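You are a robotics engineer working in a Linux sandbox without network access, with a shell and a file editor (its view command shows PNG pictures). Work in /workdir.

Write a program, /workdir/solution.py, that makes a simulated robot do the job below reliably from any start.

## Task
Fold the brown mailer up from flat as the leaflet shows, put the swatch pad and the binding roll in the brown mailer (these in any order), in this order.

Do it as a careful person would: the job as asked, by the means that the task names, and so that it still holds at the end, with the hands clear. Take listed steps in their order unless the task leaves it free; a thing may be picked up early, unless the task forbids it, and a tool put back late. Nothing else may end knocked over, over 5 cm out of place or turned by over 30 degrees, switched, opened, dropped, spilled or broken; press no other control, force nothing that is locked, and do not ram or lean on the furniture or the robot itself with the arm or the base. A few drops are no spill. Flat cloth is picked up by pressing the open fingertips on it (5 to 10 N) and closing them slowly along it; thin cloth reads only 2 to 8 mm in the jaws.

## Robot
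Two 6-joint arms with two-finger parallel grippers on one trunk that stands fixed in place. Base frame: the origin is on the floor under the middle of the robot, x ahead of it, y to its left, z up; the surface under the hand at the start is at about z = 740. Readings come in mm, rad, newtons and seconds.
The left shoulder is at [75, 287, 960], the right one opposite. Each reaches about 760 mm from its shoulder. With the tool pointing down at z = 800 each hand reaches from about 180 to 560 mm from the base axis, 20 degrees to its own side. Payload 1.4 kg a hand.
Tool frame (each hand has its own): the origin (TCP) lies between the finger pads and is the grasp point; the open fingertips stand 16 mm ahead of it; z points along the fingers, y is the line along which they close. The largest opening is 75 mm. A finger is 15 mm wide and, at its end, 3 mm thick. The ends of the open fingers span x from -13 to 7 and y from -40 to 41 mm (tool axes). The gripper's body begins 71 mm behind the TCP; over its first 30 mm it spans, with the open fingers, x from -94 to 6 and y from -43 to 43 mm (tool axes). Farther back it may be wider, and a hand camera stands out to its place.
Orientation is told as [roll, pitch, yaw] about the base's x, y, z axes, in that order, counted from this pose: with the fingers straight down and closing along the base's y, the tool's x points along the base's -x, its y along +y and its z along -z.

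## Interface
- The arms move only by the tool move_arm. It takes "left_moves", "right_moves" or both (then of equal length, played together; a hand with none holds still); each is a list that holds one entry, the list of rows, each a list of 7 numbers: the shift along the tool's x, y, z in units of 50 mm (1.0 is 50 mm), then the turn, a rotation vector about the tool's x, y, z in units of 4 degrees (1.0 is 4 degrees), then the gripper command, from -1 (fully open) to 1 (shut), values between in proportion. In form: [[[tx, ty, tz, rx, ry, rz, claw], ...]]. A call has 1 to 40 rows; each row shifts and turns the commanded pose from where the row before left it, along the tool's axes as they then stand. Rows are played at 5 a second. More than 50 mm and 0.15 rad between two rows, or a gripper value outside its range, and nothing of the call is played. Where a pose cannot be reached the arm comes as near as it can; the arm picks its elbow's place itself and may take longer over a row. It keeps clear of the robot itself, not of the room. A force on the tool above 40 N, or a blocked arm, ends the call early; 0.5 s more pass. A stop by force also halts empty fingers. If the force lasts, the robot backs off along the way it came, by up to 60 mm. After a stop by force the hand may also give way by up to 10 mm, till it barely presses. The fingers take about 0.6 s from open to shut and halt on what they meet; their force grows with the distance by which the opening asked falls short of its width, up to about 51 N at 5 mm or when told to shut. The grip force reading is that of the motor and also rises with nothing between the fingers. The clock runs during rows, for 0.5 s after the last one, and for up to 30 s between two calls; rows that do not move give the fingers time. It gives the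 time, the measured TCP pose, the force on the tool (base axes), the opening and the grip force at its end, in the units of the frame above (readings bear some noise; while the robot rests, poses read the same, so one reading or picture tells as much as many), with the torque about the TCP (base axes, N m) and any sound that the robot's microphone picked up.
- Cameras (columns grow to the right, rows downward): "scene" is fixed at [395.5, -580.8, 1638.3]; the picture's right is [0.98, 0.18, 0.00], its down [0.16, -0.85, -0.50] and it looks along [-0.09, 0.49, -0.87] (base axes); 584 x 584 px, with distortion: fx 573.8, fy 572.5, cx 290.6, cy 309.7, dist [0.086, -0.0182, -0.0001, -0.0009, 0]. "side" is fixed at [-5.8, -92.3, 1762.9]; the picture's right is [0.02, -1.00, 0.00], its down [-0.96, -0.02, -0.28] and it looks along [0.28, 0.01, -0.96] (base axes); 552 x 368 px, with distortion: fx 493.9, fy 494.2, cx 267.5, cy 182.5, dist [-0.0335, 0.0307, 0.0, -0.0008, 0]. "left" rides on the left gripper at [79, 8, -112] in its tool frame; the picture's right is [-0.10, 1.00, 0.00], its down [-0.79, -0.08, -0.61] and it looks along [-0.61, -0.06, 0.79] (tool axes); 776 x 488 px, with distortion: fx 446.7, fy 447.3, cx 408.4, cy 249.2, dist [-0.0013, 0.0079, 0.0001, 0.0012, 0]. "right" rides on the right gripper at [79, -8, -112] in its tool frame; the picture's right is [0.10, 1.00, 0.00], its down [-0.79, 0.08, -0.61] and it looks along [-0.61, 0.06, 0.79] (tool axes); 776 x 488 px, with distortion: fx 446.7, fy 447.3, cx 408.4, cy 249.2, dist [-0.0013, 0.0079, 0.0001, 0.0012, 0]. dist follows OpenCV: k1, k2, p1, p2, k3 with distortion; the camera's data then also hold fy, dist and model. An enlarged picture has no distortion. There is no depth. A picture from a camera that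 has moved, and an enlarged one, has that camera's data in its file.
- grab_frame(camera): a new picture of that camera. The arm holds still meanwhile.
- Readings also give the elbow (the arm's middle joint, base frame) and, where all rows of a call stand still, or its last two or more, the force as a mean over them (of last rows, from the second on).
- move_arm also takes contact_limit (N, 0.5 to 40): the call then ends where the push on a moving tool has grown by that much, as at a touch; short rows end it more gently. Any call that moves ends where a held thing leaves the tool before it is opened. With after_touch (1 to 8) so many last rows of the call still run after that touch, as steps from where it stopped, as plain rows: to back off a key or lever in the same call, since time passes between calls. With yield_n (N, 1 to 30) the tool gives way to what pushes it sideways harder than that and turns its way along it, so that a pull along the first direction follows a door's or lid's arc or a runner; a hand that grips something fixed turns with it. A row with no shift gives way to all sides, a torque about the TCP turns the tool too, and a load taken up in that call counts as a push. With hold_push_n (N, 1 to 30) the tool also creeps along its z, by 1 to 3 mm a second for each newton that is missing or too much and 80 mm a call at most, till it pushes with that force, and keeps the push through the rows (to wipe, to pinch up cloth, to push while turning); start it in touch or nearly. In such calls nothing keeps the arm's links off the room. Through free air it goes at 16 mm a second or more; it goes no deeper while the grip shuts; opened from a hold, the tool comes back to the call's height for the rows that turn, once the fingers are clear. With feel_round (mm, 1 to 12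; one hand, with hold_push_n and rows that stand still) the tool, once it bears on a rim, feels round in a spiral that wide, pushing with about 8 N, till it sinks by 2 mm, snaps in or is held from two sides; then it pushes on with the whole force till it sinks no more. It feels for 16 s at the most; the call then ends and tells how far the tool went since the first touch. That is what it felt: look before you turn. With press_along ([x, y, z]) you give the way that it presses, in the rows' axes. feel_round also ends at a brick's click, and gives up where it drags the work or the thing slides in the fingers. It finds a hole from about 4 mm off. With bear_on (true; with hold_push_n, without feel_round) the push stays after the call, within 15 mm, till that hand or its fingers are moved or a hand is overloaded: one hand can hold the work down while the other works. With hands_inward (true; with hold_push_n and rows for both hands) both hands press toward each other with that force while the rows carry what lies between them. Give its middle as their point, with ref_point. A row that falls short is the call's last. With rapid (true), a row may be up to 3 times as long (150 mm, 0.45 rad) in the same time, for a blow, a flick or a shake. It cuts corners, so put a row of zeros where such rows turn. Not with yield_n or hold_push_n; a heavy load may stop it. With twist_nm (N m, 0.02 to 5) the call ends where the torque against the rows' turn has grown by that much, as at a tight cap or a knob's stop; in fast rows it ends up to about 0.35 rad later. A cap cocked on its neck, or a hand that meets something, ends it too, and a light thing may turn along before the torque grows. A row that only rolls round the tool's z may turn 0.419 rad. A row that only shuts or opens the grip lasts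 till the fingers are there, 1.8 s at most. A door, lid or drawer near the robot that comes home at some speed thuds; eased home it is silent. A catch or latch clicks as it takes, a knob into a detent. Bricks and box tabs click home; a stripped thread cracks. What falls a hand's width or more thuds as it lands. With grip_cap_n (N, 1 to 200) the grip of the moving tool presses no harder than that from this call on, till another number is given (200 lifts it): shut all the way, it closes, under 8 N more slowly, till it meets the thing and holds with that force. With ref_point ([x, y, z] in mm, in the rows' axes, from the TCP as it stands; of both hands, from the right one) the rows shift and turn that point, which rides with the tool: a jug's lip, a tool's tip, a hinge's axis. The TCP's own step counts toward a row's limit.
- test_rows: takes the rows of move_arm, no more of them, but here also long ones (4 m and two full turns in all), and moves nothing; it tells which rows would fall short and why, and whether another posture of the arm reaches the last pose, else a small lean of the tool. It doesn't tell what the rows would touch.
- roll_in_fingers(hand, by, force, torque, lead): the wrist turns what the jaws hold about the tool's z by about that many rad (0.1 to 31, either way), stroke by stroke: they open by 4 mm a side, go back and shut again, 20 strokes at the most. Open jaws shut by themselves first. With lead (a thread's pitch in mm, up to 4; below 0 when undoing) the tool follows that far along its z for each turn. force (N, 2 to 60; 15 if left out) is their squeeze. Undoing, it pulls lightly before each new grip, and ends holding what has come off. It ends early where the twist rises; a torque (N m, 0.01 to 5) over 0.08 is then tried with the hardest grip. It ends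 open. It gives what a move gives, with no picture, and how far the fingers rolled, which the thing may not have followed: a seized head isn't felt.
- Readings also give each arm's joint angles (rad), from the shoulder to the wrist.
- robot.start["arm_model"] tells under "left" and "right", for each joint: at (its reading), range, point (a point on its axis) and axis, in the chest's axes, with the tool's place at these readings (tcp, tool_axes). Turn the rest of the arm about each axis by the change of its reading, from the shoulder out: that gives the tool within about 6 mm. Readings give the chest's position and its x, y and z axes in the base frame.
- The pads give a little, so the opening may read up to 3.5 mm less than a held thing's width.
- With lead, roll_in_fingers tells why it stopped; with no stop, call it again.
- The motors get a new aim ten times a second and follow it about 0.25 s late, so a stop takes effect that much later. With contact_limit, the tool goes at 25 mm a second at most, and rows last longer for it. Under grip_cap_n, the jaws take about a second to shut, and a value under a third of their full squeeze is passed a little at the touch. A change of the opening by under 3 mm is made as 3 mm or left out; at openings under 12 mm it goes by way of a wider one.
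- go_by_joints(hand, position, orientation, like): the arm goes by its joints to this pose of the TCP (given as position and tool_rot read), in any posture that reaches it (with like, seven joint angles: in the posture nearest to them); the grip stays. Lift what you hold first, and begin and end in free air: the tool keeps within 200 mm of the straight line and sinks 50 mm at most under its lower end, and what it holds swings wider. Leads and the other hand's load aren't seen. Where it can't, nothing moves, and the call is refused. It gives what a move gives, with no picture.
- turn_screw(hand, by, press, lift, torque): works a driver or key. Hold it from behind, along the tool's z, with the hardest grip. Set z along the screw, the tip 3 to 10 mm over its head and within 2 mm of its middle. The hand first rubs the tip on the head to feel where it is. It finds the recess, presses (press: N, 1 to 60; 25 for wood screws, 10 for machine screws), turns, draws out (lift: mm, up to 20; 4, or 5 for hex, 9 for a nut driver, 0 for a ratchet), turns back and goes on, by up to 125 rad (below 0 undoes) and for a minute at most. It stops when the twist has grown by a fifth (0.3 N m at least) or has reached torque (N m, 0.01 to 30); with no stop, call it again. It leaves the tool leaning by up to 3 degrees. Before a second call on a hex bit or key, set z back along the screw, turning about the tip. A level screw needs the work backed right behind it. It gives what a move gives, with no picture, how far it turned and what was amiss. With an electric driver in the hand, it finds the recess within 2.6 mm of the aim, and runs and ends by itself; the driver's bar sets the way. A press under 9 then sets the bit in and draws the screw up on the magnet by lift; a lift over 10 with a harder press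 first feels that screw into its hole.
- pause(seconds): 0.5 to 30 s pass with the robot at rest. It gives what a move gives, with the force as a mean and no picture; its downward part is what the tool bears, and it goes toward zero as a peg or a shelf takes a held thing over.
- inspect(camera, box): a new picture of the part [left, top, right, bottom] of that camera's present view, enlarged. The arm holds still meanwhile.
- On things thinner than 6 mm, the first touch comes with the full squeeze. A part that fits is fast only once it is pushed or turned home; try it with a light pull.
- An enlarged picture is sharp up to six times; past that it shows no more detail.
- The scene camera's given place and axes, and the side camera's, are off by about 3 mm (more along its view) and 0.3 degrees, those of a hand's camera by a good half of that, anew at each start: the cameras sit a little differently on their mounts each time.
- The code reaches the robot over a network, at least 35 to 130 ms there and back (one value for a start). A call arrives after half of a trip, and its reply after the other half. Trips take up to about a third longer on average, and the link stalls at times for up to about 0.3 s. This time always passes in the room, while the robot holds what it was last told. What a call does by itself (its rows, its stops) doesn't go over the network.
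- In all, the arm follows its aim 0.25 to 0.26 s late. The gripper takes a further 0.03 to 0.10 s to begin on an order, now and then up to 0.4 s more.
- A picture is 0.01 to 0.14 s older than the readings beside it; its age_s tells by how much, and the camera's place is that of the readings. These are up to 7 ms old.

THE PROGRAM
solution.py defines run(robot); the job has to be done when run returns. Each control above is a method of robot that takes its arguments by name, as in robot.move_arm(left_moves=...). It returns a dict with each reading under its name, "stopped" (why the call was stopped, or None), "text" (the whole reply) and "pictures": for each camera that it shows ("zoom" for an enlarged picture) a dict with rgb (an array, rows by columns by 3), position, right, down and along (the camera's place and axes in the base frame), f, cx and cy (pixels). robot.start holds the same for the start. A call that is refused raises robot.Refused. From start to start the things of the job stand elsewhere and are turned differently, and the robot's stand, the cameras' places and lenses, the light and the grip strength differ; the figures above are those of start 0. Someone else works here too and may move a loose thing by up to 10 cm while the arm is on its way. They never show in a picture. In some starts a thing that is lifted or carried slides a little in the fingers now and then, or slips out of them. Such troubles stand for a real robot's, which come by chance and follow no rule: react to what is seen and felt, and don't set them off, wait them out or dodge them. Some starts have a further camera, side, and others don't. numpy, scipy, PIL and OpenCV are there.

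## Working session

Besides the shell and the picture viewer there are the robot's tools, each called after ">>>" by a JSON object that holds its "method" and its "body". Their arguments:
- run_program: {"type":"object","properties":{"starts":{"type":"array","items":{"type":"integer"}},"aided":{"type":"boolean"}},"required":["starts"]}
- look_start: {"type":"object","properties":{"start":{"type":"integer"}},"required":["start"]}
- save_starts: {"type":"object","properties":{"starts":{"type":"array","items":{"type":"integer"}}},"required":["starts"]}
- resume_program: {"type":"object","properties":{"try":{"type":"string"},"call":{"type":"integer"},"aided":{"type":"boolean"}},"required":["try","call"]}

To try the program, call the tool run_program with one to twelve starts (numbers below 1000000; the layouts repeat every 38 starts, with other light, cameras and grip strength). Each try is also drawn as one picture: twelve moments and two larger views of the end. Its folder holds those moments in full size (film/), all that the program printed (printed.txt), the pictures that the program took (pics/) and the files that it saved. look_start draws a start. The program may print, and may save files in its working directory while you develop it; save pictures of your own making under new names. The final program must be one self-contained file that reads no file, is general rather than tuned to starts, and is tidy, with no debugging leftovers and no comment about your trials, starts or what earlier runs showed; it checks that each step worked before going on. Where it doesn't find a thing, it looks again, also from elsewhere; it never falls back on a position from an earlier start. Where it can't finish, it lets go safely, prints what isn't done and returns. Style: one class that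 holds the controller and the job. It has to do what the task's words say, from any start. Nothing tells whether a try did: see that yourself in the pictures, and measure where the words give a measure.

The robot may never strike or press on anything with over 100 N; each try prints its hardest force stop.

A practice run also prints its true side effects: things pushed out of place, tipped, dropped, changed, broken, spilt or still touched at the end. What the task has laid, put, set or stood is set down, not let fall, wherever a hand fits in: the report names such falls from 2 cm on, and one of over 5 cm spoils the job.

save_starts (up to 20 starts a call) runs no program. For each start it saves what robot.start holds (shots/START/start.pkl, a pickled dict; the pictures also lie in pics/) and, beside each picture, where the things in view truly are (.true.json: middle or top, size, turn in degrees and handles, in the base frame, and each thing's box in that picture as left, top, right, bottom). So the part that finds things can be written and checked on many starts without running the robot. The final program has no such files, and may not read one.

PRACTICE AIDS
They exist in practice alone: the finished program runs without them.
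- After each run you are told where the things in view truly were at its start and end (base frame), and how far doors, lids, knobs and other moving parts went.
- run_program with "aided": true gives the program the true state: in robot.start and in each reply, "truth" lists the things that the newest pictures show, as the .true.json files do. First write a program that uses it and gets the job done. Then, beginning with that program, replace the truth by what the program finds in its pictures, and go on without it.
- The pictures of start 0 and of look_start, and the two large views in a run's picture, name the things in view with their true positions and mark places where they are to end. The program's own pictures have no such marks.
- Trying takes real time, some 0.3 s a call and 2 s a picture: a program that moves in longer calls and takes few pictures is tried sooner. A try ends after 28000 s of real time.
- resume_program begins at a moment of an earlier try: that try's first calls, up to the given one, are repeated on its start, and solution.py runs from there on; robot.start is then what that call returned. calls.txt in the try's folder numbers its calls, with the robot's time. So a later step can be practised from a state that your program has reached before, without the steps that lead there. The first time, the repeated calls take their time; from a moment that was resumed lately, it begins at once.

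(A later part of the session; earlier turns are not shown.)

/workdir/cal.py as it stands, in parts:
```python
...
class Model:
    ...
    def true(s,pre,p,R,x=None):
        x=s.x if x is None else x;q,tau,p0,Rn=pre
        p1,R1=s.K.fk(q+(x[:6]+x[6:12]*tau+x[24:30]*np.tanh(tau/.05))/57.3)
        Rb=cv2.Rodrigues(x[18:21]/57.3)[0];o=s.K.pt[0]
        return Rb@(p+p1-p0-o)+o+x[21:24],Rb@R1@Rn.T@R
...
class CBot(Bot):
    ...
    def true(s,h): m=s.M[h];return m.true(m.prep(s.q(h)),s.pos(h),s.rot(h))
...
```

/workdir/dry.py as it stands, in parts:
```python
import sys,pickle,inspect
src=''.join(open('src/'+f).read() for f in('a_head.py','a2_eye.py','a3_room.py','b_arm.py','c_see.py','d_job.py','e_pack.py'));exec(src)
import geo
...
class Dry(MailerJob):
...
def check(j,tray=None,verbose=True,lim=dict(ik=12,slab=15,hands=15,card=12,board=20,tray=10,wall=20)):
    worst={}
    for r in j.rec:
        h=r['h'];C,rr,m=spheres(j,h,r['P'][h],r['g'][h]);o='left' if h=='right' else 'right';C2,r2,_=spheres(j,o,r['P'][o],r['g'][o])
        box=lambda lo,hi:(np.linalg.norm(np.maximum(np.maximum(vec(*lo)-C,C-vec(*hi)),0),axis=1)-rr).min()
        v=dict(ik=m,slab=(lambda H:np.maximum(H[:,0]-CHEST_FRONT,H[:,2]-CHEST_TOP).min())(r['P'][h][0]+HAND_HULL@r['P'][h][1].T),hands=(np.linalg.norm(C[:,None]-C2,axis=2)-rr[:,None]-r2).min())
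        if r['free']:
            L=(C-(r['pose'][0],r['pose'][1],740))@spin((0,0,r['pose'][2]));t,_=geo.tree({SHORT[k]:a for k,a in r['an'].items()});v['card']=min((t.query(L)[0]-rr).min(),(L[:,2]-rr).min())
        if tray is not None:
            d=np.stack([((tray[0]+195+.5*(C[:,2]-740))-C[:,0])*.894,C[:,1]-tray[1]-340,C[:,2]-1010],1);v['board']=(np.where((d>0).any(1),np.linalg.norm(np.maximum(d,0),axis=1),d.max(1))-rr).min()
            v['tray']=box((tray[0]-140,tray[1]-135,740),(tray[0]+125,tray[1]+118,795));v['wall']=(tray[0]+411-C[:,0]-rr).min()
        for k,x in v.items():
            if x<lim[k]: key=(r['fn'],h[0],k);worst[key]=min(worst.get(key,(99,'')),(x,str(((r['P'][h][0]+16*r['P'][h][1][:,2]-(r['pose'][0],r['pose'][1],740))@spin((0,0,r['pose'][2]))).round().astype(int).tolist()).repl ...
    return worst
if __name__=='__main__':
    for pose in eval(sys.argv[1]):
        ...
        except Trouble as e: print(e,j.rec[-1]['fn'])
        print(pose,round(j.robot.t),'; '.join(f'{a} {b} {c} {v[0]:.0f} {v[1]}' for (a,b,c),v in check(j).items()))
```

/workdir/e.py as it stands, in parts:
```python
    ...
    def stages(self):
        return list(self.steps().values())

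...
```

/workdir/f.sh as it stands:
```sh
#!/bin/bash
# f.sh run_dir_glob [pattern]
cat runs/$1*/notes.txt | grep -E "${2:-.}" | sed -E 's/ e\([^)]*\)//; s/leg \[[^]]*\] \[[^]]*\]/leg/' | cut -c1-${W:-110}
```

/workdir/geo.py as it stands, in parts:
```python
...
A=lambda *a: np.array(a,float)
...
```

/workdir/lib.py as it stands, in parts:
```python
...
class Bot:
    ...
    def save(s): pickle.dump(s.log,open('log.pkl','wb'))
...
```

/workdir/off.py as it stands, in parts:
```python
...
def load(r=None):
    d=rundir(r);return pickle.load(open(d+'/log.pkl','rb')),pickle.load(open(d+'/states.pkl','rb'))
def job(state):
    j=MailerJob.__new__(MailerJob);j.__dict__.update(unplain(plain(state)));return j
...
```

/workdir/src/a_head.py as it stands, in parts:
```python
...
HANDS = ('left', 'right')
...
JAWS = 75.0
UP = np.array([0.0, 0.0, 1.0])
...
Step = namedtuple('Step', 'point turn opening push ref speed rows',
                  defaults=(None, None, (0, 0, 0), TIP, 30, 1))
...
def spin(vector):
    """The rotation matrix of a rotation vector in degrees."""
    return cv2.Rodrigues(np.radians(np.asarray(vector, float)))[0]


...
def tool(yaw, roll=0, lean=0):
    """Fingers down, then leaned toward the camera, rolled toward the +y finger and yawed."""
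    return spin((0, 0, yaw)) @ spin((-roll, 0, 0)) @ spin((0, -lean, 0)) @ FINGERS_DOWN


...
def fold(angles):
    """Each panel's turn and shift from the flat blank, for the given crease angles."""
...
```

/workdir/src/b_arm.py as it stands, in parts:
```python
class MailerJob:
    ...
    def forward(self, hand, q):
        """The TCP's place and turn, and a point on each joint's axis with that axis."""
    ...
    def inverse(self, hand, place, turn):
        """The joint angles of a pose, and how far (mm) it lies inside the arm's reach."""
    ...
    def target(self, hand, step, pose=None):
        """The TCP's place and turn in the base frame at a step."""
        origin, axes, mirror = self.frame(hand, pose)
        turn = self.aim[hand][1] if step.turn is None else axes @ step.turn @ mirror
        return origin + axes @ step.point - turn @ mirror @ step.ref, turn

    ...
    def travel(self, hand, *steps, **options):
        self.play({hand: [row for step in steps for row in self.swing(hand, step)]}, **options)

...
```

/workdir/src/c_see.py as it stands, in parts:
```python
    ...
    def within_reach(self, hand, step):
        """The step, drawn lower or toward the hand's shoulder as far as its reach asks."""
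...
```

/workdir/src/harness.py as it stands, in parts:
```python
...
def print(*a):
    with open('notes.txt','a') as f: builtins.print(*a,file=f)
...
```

>>> {"method": "run_program", "body": {"starts": [0,7,31], "aided": true}}

```text
start 0: the program ran to its end; ended at 197 s after 108 calls; force stops 0; side effects: mailer is still touched; picture: runs/104_start0/film.png
truly, at the start (base frame, mm): brown mailer middle [264.0, 113.0, 741.0], turned -97.0 degrees; swatch pad middle [365.0, -191.0, 752.0], turned 107.0 degrees; brown mailer inside top [268.0, 113.0, 743.0], turned -97.0 degrees; binding roll middle [259.0, -192.0, 756.0], turned -101.0 degrees; brown mailer front wall middle [171.0, 124.0, 741.0], turned to 0.0 degrees (shut 90.0, open 0.0); brown mailer right outer wall middle [248.0, -18.0, 741.0], turned to 0.0 degrees (shut 90.0, open 0.0); brown mailer back wall middle [356.0, 102.0, 741.0], turned to -0.0 degrees (shut 90.0, open 0.0); tray middle [289.0, -385.0, 767.0], turned -90.0 degrees; brown mailer right front ear middle [157.0, -4.0, 741.0], turned to -0.0 degrees (shut 90.0, open 0.0); brown mailer right wall top middle [244.0, -51.0, 741.0], turned to 0.0 degrees (shut 90.0, open 0.0); brown mailer right back ear middle [340.0, -25.0, 741.0], turned to 0.0 degrees (shut 90.0, open 0.0); brown mailer right inner wall middle [240.0, -82.0, 741.0], turned to 0.0 degrees (shut 90.0, open 0.0); brown mailer left outer wall middle [279.0, 245.0, 741.0], turned to 0.0 degrees (shut 90.0, open 0.0); brown mailer left front ear middle [188.0, 252.0, 741.0], turned to -0.0 degrees (shut 90.0, open 0.0); brown mailer left back ear middle [370.0, 230.0, 741.0], turned to 0.0 degrees (shut 90.0, open 0.0); brown mailer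 lid middle [447.0, 91.0, 741.0], turned to -0.0 degrees (shut 90.0, open 0.0)
truly, at the end (base frame, mm): brown mailer middle [376.0, 176.0, 741.0], turned -85.0 degrees; swatch pad middle [365.0, -191.0, 752.0], turned 107.0 degrees; brown mailer inside top [380.0, 176.0, 743.0], turned -85.0 degrees; binding roll middle [259.0, -192.0, 756.0], turned -101.0 degrees; brown mailer front wall middle [285.0, 169.0, 751.0], turned to 18.8 degrees (shut 90.0, open 0.0); brown mailer right outer wall middle [387.0, 44.0, 742.0], turned to 0.2 degrees (shut 90.0, open 0.0); brown mailer right front ear middle [296.0, 41.0, 750.0], turned to 0.0 degrees (shut 90.0, open 0.0); brown mailer right wall top middle [389.0, 11.0, 742.0], turned to 0.4 degrees (shut 90.0, open 0.0); brown mailer back wall middle [468.0, 183.0, 749.0], turned to 15.7 degrees (shut 90.0, open 0.0); brown mailer right inner wall middle [392.0, -20.0, 742.0], turned to -0.0 degrees (shut 90.0, open 0.0); brown mailer right back ear middle [477.0, 55.0, 749.0], turned to 0.1 degrees (shut 90.0, open 0.0); brown mailer left inner wall middle [361.0, 372.0, 742.0], turned to -0.0 degrees (shut 90.0, open 0.0); brown mailer left front ear middle [276.0, 297.0, 750.0], turned to 0.0 degrees (shut 90.0, open 0.0); brown mailer left wall top middle [363.0, 340.0, 742.0], turned to 0.3 degrees (shut 90.0, open 0.0); brown mailer left outer wall middle [366.0, 308.0, 742.0], turned to 0.0 degrees (shut 90.0, open 0.0); brown mailer left back ear middle [457.0, 311.0, 749.0], turned to -0.1 degrees (shut 90.0, open 0.0)
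truly, parts that move: brown mailer front wall turns from 90 (shut) to 0 (open) degrees: 0 at the start, 0 to 40.6 on the way, 18.8 at the end; brown mailer right outer wall turns from 90 (shut) to 0 (open) degrees: 0 at the start, 0 to 0.2 on the way, 0.2 at the end; brown mailer back wall turns from 90 (shut) to 0 (open) degrees: -0 at the start, -0 to 46.8 on the way, 15.7 at the end; brown mailer right front ear turns from 90 (shut) to 0 (open) degrees: -0 at the start, -0 to -0 on the way, 0 at the end; brown mailer right wall top turns from 90 (shut) to 0 (open) degrees: 0 at the start, 0 to 0.5 on the way, 0.4 at the end; brown mailer right back ear turns from 90 (shut) to 0 (open) degrees: 0 at the start, 0 to 0.1 on the way, 0.1 at the end; brown mailer right inner wall turns from 90 (shut) to 0 (open) degrees: 0 at the start, 0 to 0 on the way, -0 at the end; brown mailer left outer wall turns from 90 (shut) to 0 (open) degrees: 0 at the start, 0 to 1 on the way, 0 at the end

start 7: the program ran to its end; ended at 915 s after 480 calls; force stops 1, the hardest at 46 N; side effects: none; picture: runs/104_start7/film.png
truly, at the start (base frame, mm): brown mailer middle [434.0, 243.0, 741.0], turned -45.0 degrees; swatch pad middle [412.0, -35.0, 752.0], turned -41.0 degrees; brown mailer inside top [437.0, 246.0, 743.0], turned -45.0 degrees; binding roll middle [292.0, -22.0, 756.0], turned -62.0 degrees; brown mailer left front ear middle [278.0, 268.0, 741.0], turned to -0.0 degrees (shut 90.0, open 0.0); brown mailer front wall middle [369.0, 177.0, 741.0], turned to 0.0 degrees (shut 90.0, open 0.0); brown mailer left outer wall middle [340.0, 336.0, 741.0], turned to 0.0 degrees (shut 90.0, open 0.0); brown mailer left wall top middle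 [317.0, 359.0, 741.0], turned to 0.0 degrees (shut 90.0, open 0.0); brown mailer left inner wall middle [294.0, 381.0, 741.0], turned to 0.0 degrees (shut 90.0, open 0.0); tray middle [389.0, -235.0, 767.0], turned -90.0 degrees; brown mailer left back ear middle [408.0, 398.0, 741.0], turned to 0.0 degrees (shut 90.0, open 0.0); brown mailer back wall middle [500.0, 309.0, 741.0], turned to -0.0 degrees (shut 90.0, open 0.0); cloth middle [380.0, -579.0, 741.0], its own corners [[245.0, -392.0, 741.0], [246.0, -752.0, 742.0], [506.0, -761.0, 741.0], [506.0, -401.0, 741.0]], 100% lying open; brown mailer right front ear middle [461.0, 87.0, 741.0], turned to -0.0 degrees (shut 90.0, open 0.0); green tag middle [555.0, -420.0, 780.0], turned -90.0 degrees; brown mailer right outer wall middle [528.0, 149.0, 741.0], turned to 0.0 degrees (shut 90.0, open 0.0)
truly, at the end (base frame, mm): brown mailer middle [409.0, 153.0, 741.0], turned -66.0 degrees; swatch pad middle [425.0, 118.0, 755.0], turned 21.0 degrees; brown mailer inside top [413.0, 154.0, 743.0], turned -66.0 degrees; binding roll middle [395.0, 185.0, 759.0], turned -71.0 degrees; brown mailer right lid wing middle [515.0, 75.0, 864.0], turned to 0.1 degrees (shut 90.0, open 0.0); brown mailer right wall top middle [450.0, 61.0, 799.0], turned to 90.8 degrees (shut 90.0, open 0.0); brown mailer right outer wall middle [451.0, 58.0, 771.0], turned to 89.5 degrees (shut 90.0, open 0.0); brown mailer right front ear middle [417.0, 47.0, 770.0], turned to 89.6 degrees (shut 90.0, open 0.0); brown mailer right inner wall middle [448.0, 64.0, 771.0], turned to 88.5 degrees (shut 90.0, open 0.0); brown mailer right back ear middle [482.0, 75.0, 769.0], turned to 89.6 degrees (shut 90.0, open 0.0); brown mailer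 lid middle [469.0, 179.0, 862.0], turned to -0.1 degrees (shut 90.0, open 0.0); brown mailer tuck flap middle [470.0, 179.0, 950.0], turned to -0.0 degrees (shut 90.0, open 0.0); brown mailer front wall middle [351.0, 127.0, 770.0], turned to 89.3 degrees (shut 90.0, open 0.0); brown mailer left lid wing middle [423.0, 283.0, 864.0], turned to 0.8 degrees (shut 90.0, open 0.0); brown mailer back wall middle [468.0, 178.0, 771.0], turned to 89.5 degrees (shut 90.0, open 0.0); brown mailer left wall top middle [369.0, 244.0, 799.0], turned to 92.4 degrees (shut 90.0, open 0.0)
truly, parts that move: brown mailer left front ear turns from 90 (shut) to 0 (open) degrees: -0 at the start, -7.8 to 152.6 on the way, 89.6 at the end; brown mailer front wall turns from 90 (shut) to 0 (open) degrees: 0 at the start, 0 to 138.5 on the way, 89.3 at the end; brown mailer left outer wall turns from 90 (shut) to 0 (open) degrees: 0 at the start, 0 to 91.9 on the way, 89.5 at the end; brown mailer left wall top turns from 90 (shut) to 0 (open) degrees: 0 at the start, -1 to 104.3 on the way, 92.4 at the end; brown mailer left inner wall turns from 90 (shut) to 0 (open) degrees: 0 at the start, -0.9 to 111.5 on the way, 86.9 at the end; brown mailer left back ear turns from 90 (shut) to 0 (open) degrees: 0 at the start, -39.9 to 154.9 on the way, 89.6 at the end; brown mailer back wall turns from 90 (shut) to 0 (open) degrees: -0 at the start, -0 to 149.6 on the way, 89.5 at the end; brown mailer right front ear turns from 90 (shut) to 0 (open) degrees: -0 at the start, -7.8 to 152.1 on the way, 89.6 at the end

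start 31: the program ran to its end; ended at 314 s after 157 calls; force stops 4, the hardest at 43 N; side effects: mailer is still touched; picture: runs/104_start31/film.png
truly, at the start (base frame, mm): brown mailer middle [422.0, -22.0, 741.0], turned -70.0 degrees; swatch pad middle [375.0, -246.0, 752.0], turned -159.0 degrees; brown mailer inside top [426.0, -21.0, 743.0], turned -70.0 degrees; binding roll middle [254.0, -223.0, 756.0], turned 75.0 degrees; brown mailer right front ear middle [380.0, -175.0, 741.0], turned to -0.0 degrees (shut 90.0, open 0.0); brown mailer right wall top middle [479.0, -177.0, 741.0], turned to 0.0 degrees (shut 90.0, open 0.0); brown mailer right outer wall middle [468.0, -147.0, 741.0], turned to 0.0 degrees (shut 90.0, open 0.0); brown mailer right inner wall middle [490.0, -207.0, 741.0], turned to 0.0 degrees (shut 90.0, open 0.0); brown mailer front wall middle [335.0, -54.0, 741.0], turned to 0.0 degrees (shut 90.0, open 0.0); tray middle [389.0, -435.0, 767.0], turned -90.0 degrees; brown mailer right back ear middle [553.0, -111.0, 741.0], turned to 0.0 degrees (shut 90.0, open 0.0); brown mailer left inner wall middle [355.0, 162.0, 741.0], turned to 0.0 degrees (shut 90.0, open 0.0); door lever middle [714.0, 511.0, 1021.0], turned to -0.0 degrees (shut 0.0, open 40.0); brown mailer left wall top middle [365.0, 132.0, 741.0], turned to 0.0 degrees (shut 90.0, open 0.0); brown mailer left front ear middle [292.0, 67.0, 741.0], turned to -0.0 degrees (shut 90.0, open 0.0); brown mailer back wall middle [510.0, 10.0, 741.0], turned to -0.0 degrees (shut 90.0, open 0.0)
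truly, at the end (base frame, mm): brown mailer middle [418.0, 71.0, 741.0], turned -76.0 degrees; swatch pad middle [375.0, -246.0, 752.0], turned -159.0 degrees; brown mailer inside top [422.0, 72.0, 743.0], turned -76.0 degrees; binding roll middle [254.0, -223.0, 756.0], turned 75.0 degrees; brown mailer back wall middle [483.0, 88.0, 771.0], turned to 84.2 degrees (shut 90.0, open 0.0); brown mailer left outer wall middle [385.0, 200.0, 742.0], turned to 0.9 degrees (shut 90.0, open 0.0); brown mailer left back ear middle [458.0, 213.0, 768.0], turned to -14.8 degrees (shut 90.0, open 0.0); brown mailer front wall middle [330.0, 49.0, 751.0], turned to 19.8 degrees (shut 90.0, open 0.0); brown mailer lid middle [492.0, 90.0, 861.0], turned to 0.2 degrees (shut 90.0, open 0.0); brown mailer left wall top middle [377.0, 231.0, 742.0], turned to 0.3 degrees (shut 90.0, open 0.0); brown mailer left front ear middle [299.0, 173.0, 751.0], turned to 0.1 degrees (shut 90.0, open 0.0); brown mailer left lid wing middle [463.0, 200.0, 863.0], turned to 1.3 degrees (shut 90.0, open 0.0); brown mailer left inner wall middle [370.0, 262.0, 743.0], turned to -0.0 degrees (shut 90.0, open 0.0); brown mailer right outer wall middle [451.0, -57.0, 742.0], turned to 0.1 degrees (shut 90.0, open 0.0); brown mailer right inner wall middle [467.0, -119.0, 742.0], turned to 0.1 degrees (shut 90.0, open 0.0); brown mailer right back ear middle [521.0, -34.0, 768.0], turned to -14.8 degrees (shut 90.0, open 0.0)
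truly, parts that move: brown mailer right front ear turns from 90 (shut) to 0 (open) degrees: -0 at the start, -0 to 0.1 on the way, 0.1 at the end; brown mailer right wall top turns from 90 (shut) to 0 (open) degrees: 0 at the start, 0 to 0.3 on the way, 0.2 at the end; brown mailer right outer wall turns from 90 (shut) to 0 (open) degrees: 0 at the start, 0 to 0.2 on the way, 0.1 at the end; brown mailer right inner wall turns from 90 (shut) to 0 (open) degrees: 0 at the start, 0 to 0.1 on the way, 0.1 at the end; brown mailer front wall turns from 90 (shut) to 0 (open) degrees: 0 at the start, 0 to 41.9 on the way, 19.8 at the end; brown mailer right back ear turns from 90 (shut) to 0 (open) degrees: 0 at the start, -30.5 to 0.1 on the way, -14.8 at the end; brown mailer left inner wall turns from 90 (shut) to 0 (open) degrees: 0 at the start, 0 to 0 on the way, -0 at the end; door lever turns from 0 (shut) to 40 (open) degrees: -0 at the start, -0 to -0 on the way, -0 at the end
```

```bash
cd /workdir; W=170 ./f.sh 104_start0 | tail -n +9 | grep -v "roll[0-9]\|down"; W=170 ./f.sh 104_start31 | tail -n +9| grep -v "roll[0-9]\|down\|over1"
```

```text
== stage 1 at 70.7
[71] pose [262.6 108.6  -7.4] 141.6 goal [389.  175.    5.5] 15.6: r(187,380,172) F(-1,0,-1) g75/0   
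[71] drag [389.  175.    5.5] [(array([ 35. , 132. ,   3.8]), -26), (array([ 35., 132.,   5.]), -26)]: r(187,380,172) F(-1,0,-1) g75/0   
[89] slid: l(36,135,6) F(-3,-1,3) g0/39  M[-16  -5  -2] 
[90] slid: l(37,136,6) F(1,-1,6) g0/40  M[-14  -4  -1] 
[92] slid: l(38,135,6) F(2,0,6) g0/39  M[-14  -4  -1] 
[96] look25 n140 a0.93 : l(-65,222,148) F(1,0,0) g0/40  M[-3  0  0] 
[96] pose [378.3 170.1   4.3] 13.3 goal [389.  175.    5.5] 15.1: l(-65,222,148) F(1,0,0) g0/40  M[-3  0  0] 
== stage 2 at 96.3
[107] look26 n59 a0.97 : l(-91,64,85) F(1,0,-1) g74/0   
[126] look27 n215 a0.96 front:18/19: l(-69,222,150) F(3,2,0) g75/0 front=19  
[130] look28 n89 a0.96 : l(88,112,84) F(0,0,0) g75/0   
[147] look29 n74 a0.93 back:14/15: l(64,113,91) F(1,0,-1) g74/0 back=15 Lbe=-0 lid=-2  
== stage 3 at 150.5
[157] hold: r(-24,54,10) F(-1,-3,13) g0/38   
[158] look30 n128 a0.87 : l(-71,219,148) F(1,0,1) g74/0   
[162] TROUBLE a move ended early (stopped in row 9 (left hand): the arm was blocked (forearm on something outside); the commanded pose is now the measured one): l(152,167
[166] look31 n129 a0.87 back:15/15: l(-68,222,149) F(2,1,0) g74/0   
[166] RETRY back: l(-68,222,149) F(2,1,0) g74/0   
[168] look32 n128 a0.86 : l(-68,221,148) F(2,0,0) g74/0   
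[172] TROUBLE a move ended early (stopped in row 9 (left hand): the arm was blocked (forearm on something outside); the commanded pose is now the measured one): l(154,172
[176] look33 n129 a0.88 back:15/16: l(-67,221,147) F(1,1,0) g74/0   
[176] RETRY back: l(-67,221,147) F(1,1,0) g74/0   
[178] look34 n128 a0.87 : l(-67,221,146) F(1,0,0) g74/0   
[182] TROUBLE a move ended early (stopped in row 9 (left hand): the arm was blocked (forearm on something outside); the commanded pose is now the measured one): l(156,172
[186] look35 n129 a0.89 back:15/16: l(-66,222,147) F(2,1,0) g74/0   
[186] RETRY back: l(-66,222,147) F(2,1,0) g74/0   
[188] look36 n131 a0.88 : l(-68,221,148) F(2,1,0) g74/0   
[192] TROUBLE a move ended early (stopped in row 9 (left hand): the arm was blocked (forearm on something outside); the commanded pose is now the measured one): l(157,171
[197] look37 n132 a0.87 back:15/16: l(-67,221,146) F(2,1,0) g74/0   
[197] RETRY back: l(-67,221,146) F(2,1,0) g74/0   
EXC Trouble the crease of the back panel does not stay folded ['lift_back:1619', 'bend:998']
[197] end: l(-67,221,146) F(2,1,0) g74/0   
[197] end: r(-24,49,9) F(2,-1,15) g0/39   
== stage 1 at 71.4
[71] pose [409.7 -29.9  18.7] 120.1 goal [417.   95.   10.5] 0.5: r(-138,374,169) F(-2,-1,-1) g75/0   
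[71] drag [417.   95.   10.5] [(array([-35. , 132. ,   3.8]), -26), (array([-35. , 132. ,   3.8]), -26)]: r(-138,374,169) F(-2,-1,-1) g75/0   
[88] slid: l(-34,133,3) F(-1,-1,4) g0/45  M[ -9 -26   0] 
[89] slid: l(-35,137,4) F(-1,-1,0) g0/45  M[ -8 -24  -1] 
[90] slid: l(-35,137,3) F(0,-1,3) g0/44  M[ -8 -24  -1] 
[94] look25 n63 a0.65 : l(-64,225,151) F(1,0,-2) g0/44  M[ -1 -16   0] 
[94] pose [410.8  85.9   9.6] 0.2 goal [417.   95.   10.5] 0.1: l(-64,225,151) F(1,0,-2) g0/44  M[ -1 -16   0] 
== stage 2 at 93.5
[102] look26 n62 a0.95 : l(-92,75,85) F(-2,1,0) g75/0  M[-1 -5  0] 
[116] look27 n201 a0.96 front:3/5: l(-69,226,149) F(2,0,1) g75/0   
[116] RETRY front: l(-69,226,149) F(2,0,1) g75/0   
[120] look28 n70 a0.96 : l(-90,64,86) F(-2,2,1) g75/0   
[139] look29 n211 a0.97 front:20/20: l(-74,220,150) F(3,0,1) g75/0 front=20  
[143] look30 n74 a0.94 : l(87,111,84) F(-4,2,0) g75/0   
[152] look31 n104 a0.90 back:1/2: l(63,114,91) F(0,1,0) g75/0   
[152] RETRY back: l(63,114,91) F(0,1,0) g75/0   
[154] look32 n73 a0.94 : l(87,111,85) F(-3,2,0) g75/0   
[167] look33 n82 a0.89 back:9/10: l(74,111,91) F(0,0,-1) g75/0 back=10 Lbe=1  
== stage 3 at 170.1
[176] hold: r(-25,54,7) F(-3,2,17) g0/45   
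[177] look34 n143 a0.95 : l(-69,217,149) F(1,0,0) g75/0   
[184] under: l(227,101,43) F(-1,0,0) g75/0   
[189] lift: l(-24,89,115) F(3,0,0) g75/0 back=116 Lw=5 lid=7  
[198] look35 n0 a0.60 back:62/61: l(144,152,128) F(0,1,0) g75/0 back=61 Lw=2 lid=1  
== stage 4 at 197.9
[240] look36 n45 a0.63 back:91/87: l(0,209,150) F(2,0,0) g0/42 Rbe=-15 back=87 Lbe=-15 lid=0  
== stage 5 at 246.7
[252] hold: l(13,38,5) F(0,2,24) g50/0   
[252] look37 n92 a0.91 front:19/20: r(-73,220,152) F(-1,0,-1) g0/45   
[261] TROUBLE a move ended early (stopped in row 6 (right hand): the force on the tool passed its limit at 43 N (the readings are from after the stop); the commanded pose
[266] look38 n92 a0.92 front:19/20: r(-70,219,148) F(-3,0,0) g0/45   
[266] RETRY front: r(-70,219,148) F(-3,0,0) g0/45   
[268] look39 n91 a0.93 front:19/20: r(-71,219,148) F(3,-1,0) g0/45   
[276] TROUBLE a move ended early (stopped in row 6 (right hand): the force on the tool passed its limit at 42 N (the readings are from after the stop); the commanded pose
[282] look40 n92 a0.91 front:19/20: r(-70,221,149) F(-3,0,-1) g0/44   
[282] RETRY front: r(-70,221,149) F(-3,0,-1) g0/44   
[284] look41 n92 a0.89 front:19/20: r(-70,221,149) F(-2,1,0) g0/44   
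[292] TROUBLE a move ended early (stopped in row 6 (right hand): the force on the tool passed its limit at 40 N (the readings are from after the stop); the commanded pose
[298] look42 n93 a0.91 front:19/20: r(-71,219,149) F(-3,1,-1) g0/45   
[298] RETRY front: r(-71,219,149) F(-3,1,-1) g0/45   
[300] look43 n91 a0.90 front:19/20: r(-70,219,148) F(0,0,0) g0/44  M[-2  3  0] 
[308] TROUBLE a move ended early (stopped in row 6 (right hand): the force on the tool passed its limit at 42 N (the readings are from after the stop); the commanded pose
[314] look44 n90 a0.91 front:19/20: r(-67,219,146) F(-3,0,0) g0/44   
[314] RETRY front: r(-67,219,146) F(-3,0,0) g0/44   
EXC Trouble the crease of the front panel does not stay folded ['raise_front:1627', 'bend:998']
[314] end: l(19,37,6) F(5,-2,17) g50/0   
[314] end: r(-67,219,146) F(-3,0,0) g0/44   
```

```bash
cd /workdir && grep -h TROUBLE runs/104_start0/notes.txt | head -1 | cut -c150-; grep -h TROUBLE runs/104_start31/notes.txt | head -1 | cut -c150-; grep -A3 -B3 " 26[01]\." runs/104_start31/calls.txt | head; ls runs/104_start31/film runs/104_start0/film; cat > t79.py <<'E'
import sys;sys.argv=['x']
exec(open('off.py').read())
log,S=load('104_0');j=job({k:v for k,v in S[3].items() if k[0]!='_'})
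for out,above in((60,80),(50,10),(0,0)):
    turn, shift = fold({'back': 10})['back']
    st=Step(turn @ (198, 142 + out, 0) + shift + above * UP,tool(38,68) @ spin((0, 0, 10)), JAWS, 0,(5.5, JAWS / 2, -24), 12)
    pl,tn=j.target('left',st);q=j.inverse('left',pl,tn)[0];print(pl,j.forward('left',q)[2][2:5].round())
T={}
for r in('104_0','104_31','104_7'):
    for e in load(r)[0]: T.update(e['T'])
    print({k:v['centre'] for k,v in T.items() if 'door' in k or 'tray' in k});T={}
E
python3 t79.py
```

```text
sured one): l(152,167,135) e(-1,-1,1) F(-1,-1,1) g74/0   
); the commanded pose is now the measured one): r(-140,68,3) e(0,0,0) F(-5,5,16) g0/44   
120 256.1 s move_arm
121 257.5 s move_arm
122 259.3 s move_arm
123 260.6 s move_arm
124 262.2 s move_arm
125 263.6 s move_arm
126 266.4 s move_arm
runs/104_start0/film:
00_0s.png
01_15s.png
02_29s.png
03_71s.png
04_89s.png
05_104s.png
06_110s.png
07_124s.png
08_140s.png
09_160s.png
10_180s.png
11_197s.png

runs/104_start31/film:
00_0s.png
01_22s.png
02_64s.png
03_88s.png
04_105s.png
05_120s.png
06_143s.png
07_161s.png
08_194s.png
09_243s.png
10_272s.png
11_314s.png
[582.8 356.  869.4] [[ 271.  392. 1120.]
 [ 472.  480.  997.]
 [ 514.  498.  939.]]
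[583.5 346.  799.4] [[ 292.  396. 1087.]
 [ 471.  470.  926.]
 [ 515.  488.  869.]]
[586.8 296.2 789.4] [[ 299.  372. 1091.]
 [ 467.  422.  910.]
 [ 518.  438.  859.]]
{'tray': [289.0, -385.0, 767.0]}
{'tray': [389.0, -435.0, 767.0], 'door lever': [714.0, 511.0, 1021.0]}
{'tray': [389.0, -237.0, 767.0]}
```

View /workdir/runs/104_start31/film.png

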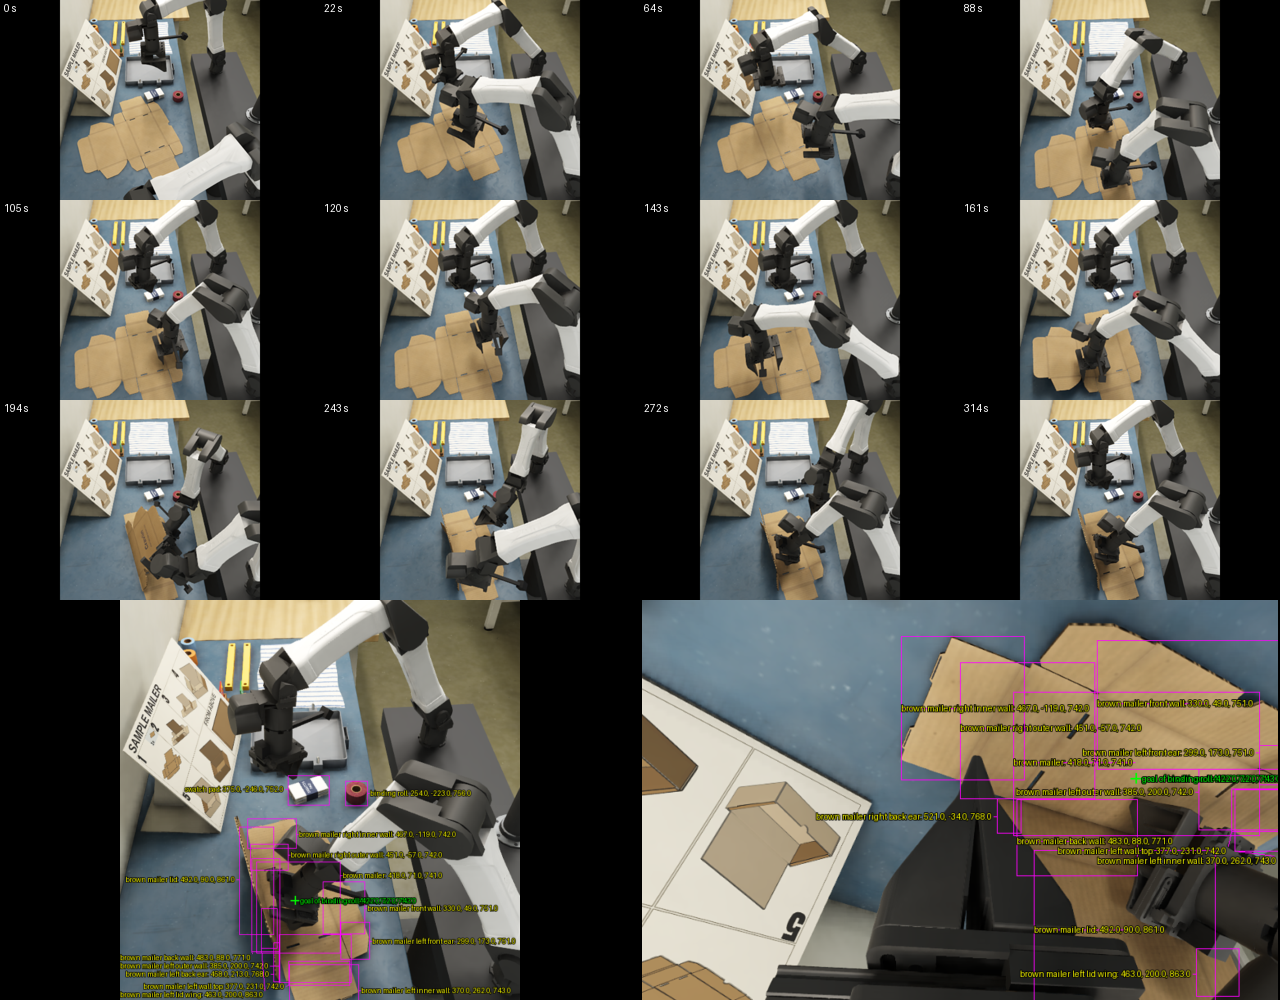

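```bash
cd /workdir && W=130 ./f.sh 104_start7 "stage|hold|land|rim|TROU|RETRY|plan|saw|slid|down|EXC|pose|grip|at:" | tail -n +9; grep -h "land\|rim " runs/09[4-9]*/notes.txt | cut -c1-100
```

```text
[73] pose [442.5 230.5  43.4] 209.7 goal [417.  205.   10.5] 1.9: r(-305,261,170) F(4,0,0) g75/0   
[73] plan 87 [21, (-180, 0, 21), array([ 532. , -109.5,    0. ])]: r(-305,261,170) F(4,0,0) g75/0   
   saw25  pad [410 -43 136] 0.82 err[-1  3 -1] z752
[90] at: r(-212,179,7) F(0,0,1) g75/0   
[92] grip: r(-212,180,7) F(0,0,1) g52/25   
[98] down: r(-167,310,6) F(-1,0,1) g52/25   
   saw26  pad [ 534 -107    4] 0.72 err[0 0 3] z752
[110] slid: l(-30,130,6) F(0,0,4) g0/39  M[19  5 11] 
[111] slid: l(-29,130,6) F(0,-1,6) g0/39  M[19  5 11] 
[112] slid: l(-29,130,6) F(-1,-1,8) g0/39  M[19  5 11] 
[116] pose [431.9 215.4  21.9] 33.8 goal [417.  205.   10.5] 0.7: l(-44,224,149) F(0,0,-1) g0/40   
[127] slid: l(-25,133,7) F(-2,-1,2) g0/39  M[3 3 3] 
[128] slid: l(-24,132,6) F(1,0,3) g0/39  M[1 3 2] 
[129] slid: l(-26,131,7) F(3,0,3) g0/39  M[-1  3  3] 
[133] pose [415.  205.7  13. ] 0.7 goal [417.  205.   10.5] 0.6: l(-60,221,151) F(0,0,0) g0/39   
== stage 2 at 132.9
[145] down -2: l(-91,68,4) F(-2,-1,29) g75/0   
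[168] down -2: l(86,114,7) F(-6,-1,30) g74/0   
[173] RETRY back: l(66,115,91) F(0,0,-2) g75/0   
[178] down -2: l(86,115,7) F(-6,0,31) g74/0   
[187] RETRY back: l(65,113,91) F(2,-1,-1) g75/0   
[192] down -2: l(86,114,7) F(-4,-1,31) g74/0   
[197] TROUBLE the mailer has moved: l(63,112,92) F(-1,1,0) g75/0 back=4 M[-18  -2   3] 
[203] RETRY back: l(-50,223,150) F(2,0,0) g75/0  M[-8 -1  1] 
[210] down -2: l(87,118,7) F(-2,0,30) g74/0 back=2  
== stage 3 at 227.7
[234] hold: r(-26,50,8) F(-1,0,13) g0/36   
== stage 4 at 255.8
== stage 5 at 304.9
[310] hold: l(21,40,9) F(-2,1,24) g50/0  M[ 4 -1  0] 
[317] land 7.3: r(-138,68,5) F(-8,7,19) g0/36   
== stage 6 at 358.1
== stage 7 at 437.7
[448] hold: r(17,35,10) F(-1,1,22) g50/0   
== stage 8 at 542.1
[549] rim 1.8: l(-15,192,11) F(-1,10,2) g75/2   
[556] TROUBLE the rim of the side has not come up: l(-14,212,56) F(0,-1,1) g74/0   
[561] RETRY left outer: l(-69,221,150) F(2,0,0) g74/0   
[568] rim 1.5: l(-15,192,11) F(-2,9,8) g75/2   
[580] TROUBLE a move ended early (stopped in row 8 (left hand): the force on the tool passed its limit at 46 N (the readings are f
[584] RETRY left outer: l(-70,218,150) F(1,0,1) g74/0   
[591] rim 1.8: l(-15,183,13) F(0,10,2) g75/2 Lt=11 Li=10  
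== stage 9 at 617.8
[673] slide26: l(-15,98,18) F(-4,1,27) g8/33  M[-2 -4  0] 
[674] slide22: l(-17,100,17) F(-1,1,28) g8/33  M[-2 -4  0] 
[675] slide19: l(-17,100,16) F(-1,0,28) g9/32 Lt=71 Li=109 M[-2 -4  0] 
[676] slide17: l(-17,100,16) F(-1,1,29) g9/33  M[-2 -4  0] 
[678] slide15: l(-18,100,15) F(-1,0,31) g9/33 Lt=73 Li=107 M[-2 -4  0] 
[679] slide13: l(-18,100,15) F(0,1,32) g9/34 Lt=75 Li=105 M[-2 -4  0] 
== stage 10 at 692.8
[702] hold: l(12,32,12) F(-2,3,22) g50/0  M[ 0 -4  0] 
   saw65 roll [298 -36   0] 0.34 err[ 6 -6  0] z756
   saw65  pad [ 532 -108    0] 0.83 err[-2  0 -1] z752
   saw66 roll [292 -32   0] 0.94 err[ 0 -2  0] z756
   saw66  pad [ 532 -110    0] 0.68 err[-2 -2 -1] z752
[716] rim -0.1: r(-25,191,9) F(-3,9,9) g75/0   
[723] TROUBLE the rim of the side has not come up: r(-18,216,52) F(-2,0,0) g75/0   
[728] RETRY right outer: r(-70,218,153) F(-4,1,-1) g75/0   
[735] rim 0.9: r(-16,182,12) F(1,5,4) g75/1   
[742] TROUBLE the rim of the side has not come up: r(-11,210,57) F(0,0,0) g75/0   
[748] RETRY right outer: r(-70,221,151) F(-2,0,-1) g75/0   
[756] rim 0.6: r(-14,182,12) F(-1,6,5) g75/0   
== stage 11 at 782.4
[838] slide26: r(-15,98,8) F(2,-1,27) g9/27 Rt=77 Ri=104  
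== stage 12 at 851.8
[856] slid: l(10,39,11) F(1,4,9) g50/0 back=90 M[13 22  2] 
[857] slid: l(10,39,10) F(-1,4,12) g50/0  M[13 21  2] 
[858] slid: l(10,38,10) F(-3,3,10) g50/0  M[13 21  2] 
== stage 13 at 865.0
[865] plan 71 [36, (60, 0, 21), array([401.8, 173.7,  51.4])]: r(-71,230,150) F(3,-1,0) g0/39  M[1 5 0] 
   saw79 roll [292 -30   0] 0.84 err[0 0 0] z756
[872] at: r(-169,107,9) F(-1,0,2) g75/0  M[1 6 0] 
[874] grip: r(-169,106,9) F(0,0,-1) g53/25  M[1 6 0] 
[882] down: r(5,-43,12) F(-2,2,4) g53/25  M[3 7 0] 
   saw80 roll [404 180   0] 0.82 err[3 6 0] z759
== stage 14 at 886.9
[887] plan 120 [29, (0, -12, 21), array([423.2, 102.6,  21.4])]: r(-23,-25,98) F(4,-3,0) g65/0  M[2 7 0] 
   saw81  pad [ 528 -108    4] 0.74 err[-6  0  3] z752
[896] at: r(23,270,13) F(-2,1,1) g74/0  M[2 7 0] 
[898] grip: r(23,270,13) F(1,0,-1) g55/22  M[2 7 0] 
[906] down: r(3,34,15) F(-6,0,12) g54/23  M[3 7 0] 
   saw82  pad [433 109  20] 0.74 err[4 2 1] z755
== stage 15 at 911.1
   saw83 roll [400 171   0] 0.48 err[-1 -3  0] z759
   saw83  pad [428 105  20] 0.75 err[-1 -1  1] z755
== stage 16 at 915.1
[202] land -3.1: r(-140,73,-6) e(-4,6,-6) F(-1,0,0) g0/45   
[437] rim 3.8: l(-17,196,13) e(-2,7,0) F(0,11,2) g75/0   
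[444] TROUBLE the rim of the side has not come up: l(-15,212,56) e(0,2,1) F(-2,-1,1) g75/0   
[456] rim 3.5: l(-15,193,13) e(0,4,0) F(1,9,3) g75/0   
[187] land 5.4: r(-138,69,3) e(-2,2,3) F(-10,8,23) g0/41   
[419] rim 1.0: l(-16,198,9) e(-1,9,-1) F(-1,10,12) g75/0   
rim 0.4(-22,195,9)r9 F(-2,7,8) g75/0 o0 t-0 i-0 fe87 be90 F88 B88 
rim 0.4(-22,196,9)r9 F(1,7,8) g75/0 o0 t2 i2 fe87 be90 F88 B88 
```

```bash
cd /workdir && python3 - <<'E'
import json,glob,pickle
from PIL import Image
L=pickle.load(open('layouts.pkl','rb'));o=[]
for k in range(38):
    T={}
    for f in glob.glob(f'shots/{k}/pics/*.true.json'):
        d=json.load(open(f));d=d if isinstance(d,list) else d.get('things',d)
        for t in d: T[t['name']]=t
    for n in T:
        if 'door' in n and 'tray' in T: o.append((k,n,[round(a-b) for a,b in zip(T[n]['centre'],T['tray']['centre'])],T[n].get('size')))
print(o[:6])
print(sorted((d['tray'][0],d['tray'][1],k) for k,d in L.items() if d['tray'] is not None))
ims=[Image.open(f).convert('RGB') for f in('runs/104_start0/film/09_160s.png','runs/104_start0/film/10_180s.png','start0/pics/000_side.png')]
W=Image.new('RGB',(sum(i.width for i in ims),584));x=0
for i in ims: W.paste(i,(x,0));x+=i.width
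W.save('v/a.png')
E
```

```text
[(31, 'door lever', [325, 946, 254], None)]
[(289.0, -385.0, 0), (289.0, -385.0, 36), (289.0, -335.0, 28), (339.0, -335.0, 37), (339.0, -285.0, 26), (339.0, -235.0, 11), (389.0, -435.0, 30), (389.0, -435.0, 31), (389.0, -385.0, 2), (389.0, -385.0, 9), (389.0, -385.0, 19), (389.0, -385.0, 23), (389.0, -335.0, 4), (389.0, -335.0, 6), (389.0, -335.0, 15), (389.0, -335.0, 35), (389.0, -285.0, 12), (389.0, -285.0, 16), (389.0, -285.0, 17), (389.0, -285.0, 33), (389.0, -235.0, 7), (439.0, -335.0, 3), (439.0, -335.0, 34), (439.0, -285.0, 24), (439.0, -285.0, 32), (439.0, -235.0, 21), (489.0, -335.0, 1), (489.0, -335.0, 22), (489.0, -235.0, 20)]
```

View /workdir/v/a.png

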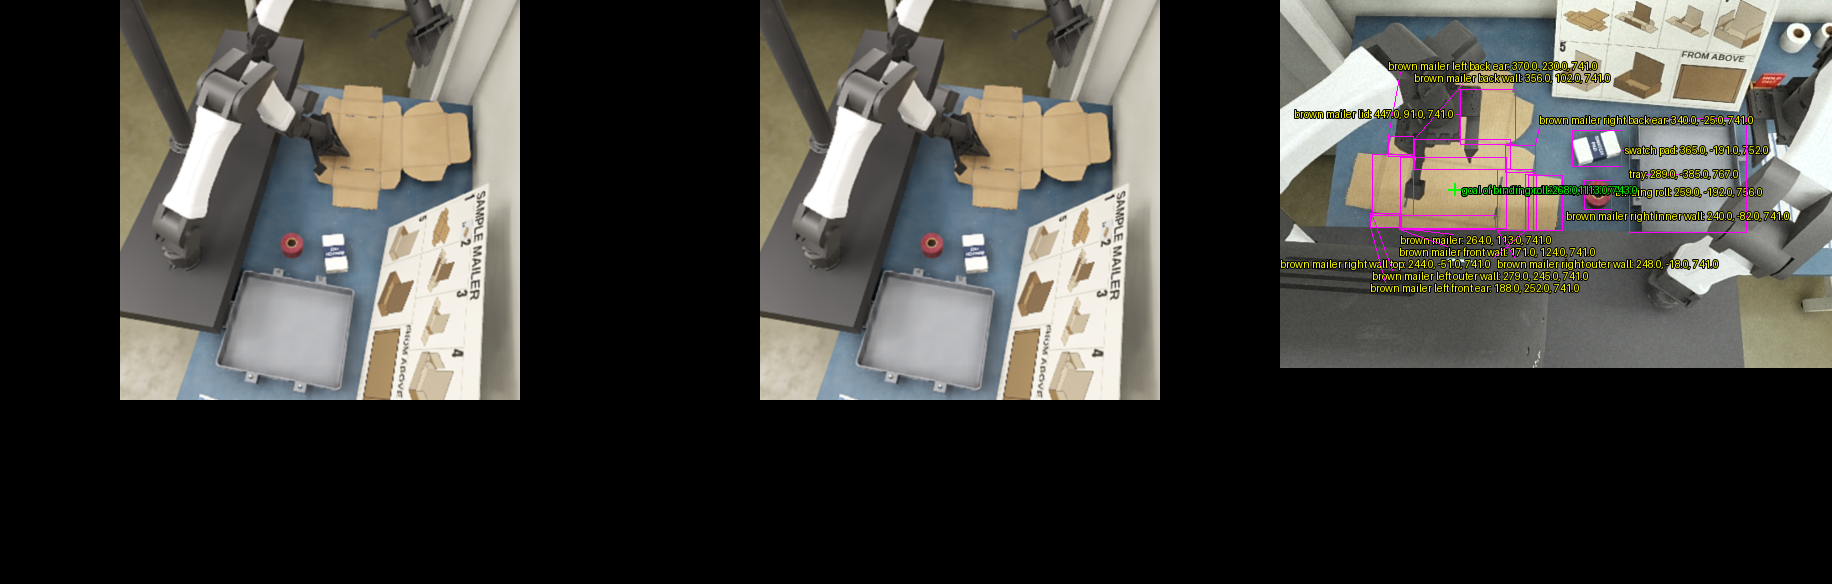

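```bash
cd /workdir && sed -i "s/v\['wall'\]=(tray\[0\]+411-C\[:,0\]-rr).min()/v['wall']=(tray[0]+411-C[:,0]-rr).min();v['door']=(tray[1]+925-C[:,1]-rr).min()/; s/if x<lim\[k\]:/if x<lim.get(k,20):/" dry.py && cat > t67.py <<'E'
import sys;A=sys.argv;sys.argv=['x']
exec(open('dry.py').read().split("if __name__")[0].replace("exec(src)","exec(src.replace('if room < 0 or too_near > 30:','if 0:'))"))
for pose,tray in eval(A[1]):
    j=Dry(30,pose)
    for h in HANDS: j.travel(h,j.within_reach(h,Step((20,170,190),tool(-75,0,10))))
    j.rec=[]
    for st in j.stages()[2:12]: st()
    w={}
    for (a,b,c),v in check(j,tray,lim=dict(ik=12,slab=0,hands=12,card=-99,board=15,tray=10,wall=10,door=20)).items():
        k=(a.replace('<bend','').replace('follow<',''),b,c);w[k]=min(w.get(k,v),v)
    print(pose,tray,'; '.join(f'{a} {b} {c} {v[0]:.0f} {v[1]}' for (a,b,c),v in w.items()))
E
export OMP_NUM_THREADS=1 OPENBLAS_NUM_THREADS=1; (python3 t67.py "[((378,170,4),(289,-385)),((389,140,8),(289,-385)),((389,125,11),(289,-385))]" > o1.txt & python3 t67.py "[((417,90,10),(389,-435)),((417,235,13),(339,-235)),((410,200,11),(339,-285))]" >o2.txt; wait); cat o1.txt o2.txt
```

```text
(378, 170, 4) (289, -385) lift_lid l door -12 [227,161,123]F; raise_back_wall l door -9 [179,169,85]F; raise_front_wall r slab -22 [-136,-67,1]M; land<raise_front_wall r slab -22 [-136,-67,0]M; fold_ear r board -2 [101,-139,38]M; fold_ear r slab -11 [-111,-157,53]M; fold_ear l door 10 [-105,156,111]F; raise_side l door -13 [-15,210,54]M; crease_top<close_side l door -51 [-15,230,101]F; trace<crease_top l door -22 [-15,203,53]M; roll_side<close_side l door -27 [-15,196,42]M; trace<roll_side l door -21 [-15,190,42]M
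(389, 140, 8) (289, -385) lift_lid l door 11 [227,161,123]F; raise_back_wall l door 14 [186,173,78]F; raise_front_wall r slab -10 [-138,-67,30]M; land<raise_front_wall r slab -8 [-136,-67,0]M; fold_ear r board -25 [96,-142,38]M; crease_top<close_side l door -17 [-15,230,101]F; trace<crease_top l door 12 [-15,203,53]M; roll_side<close_side l door 7 [-15,196,42]M; trace<roll_side l door 14 [-15,190,42]M
(389, 125, 11) (289, -385) raise_front_wall r slab -6 [-138,-67,30]M; land<raise_front_wall r slab -4 [-136,-67,0]M; fold_ear r board -35 [96,-142,38]M; crease_top<close_side l door 2 [-15,230,101]F; roll_side<close_side r board 14 [-15,-196,42]M
(417, 90, 10) (389, -435) lift_lid l door 10 [227,161,123]F; raise_back_wall l door 13 [186,173,78]F; crease_top<close_side l door -11 [-15,230,101]F; trace<crease_top l door 19 [-15,203,53]M; roll_side<close_side l door 13 [-15,196,42]M; trace<roll_side l door 20 [-15,190,42]M
(417, 235, 13) (339, -235) fold_ear r board -22 [96,-142,38]M
(410, 200, 11) (339, -285) fold_ear r board -9 [96,-142,38]M
```

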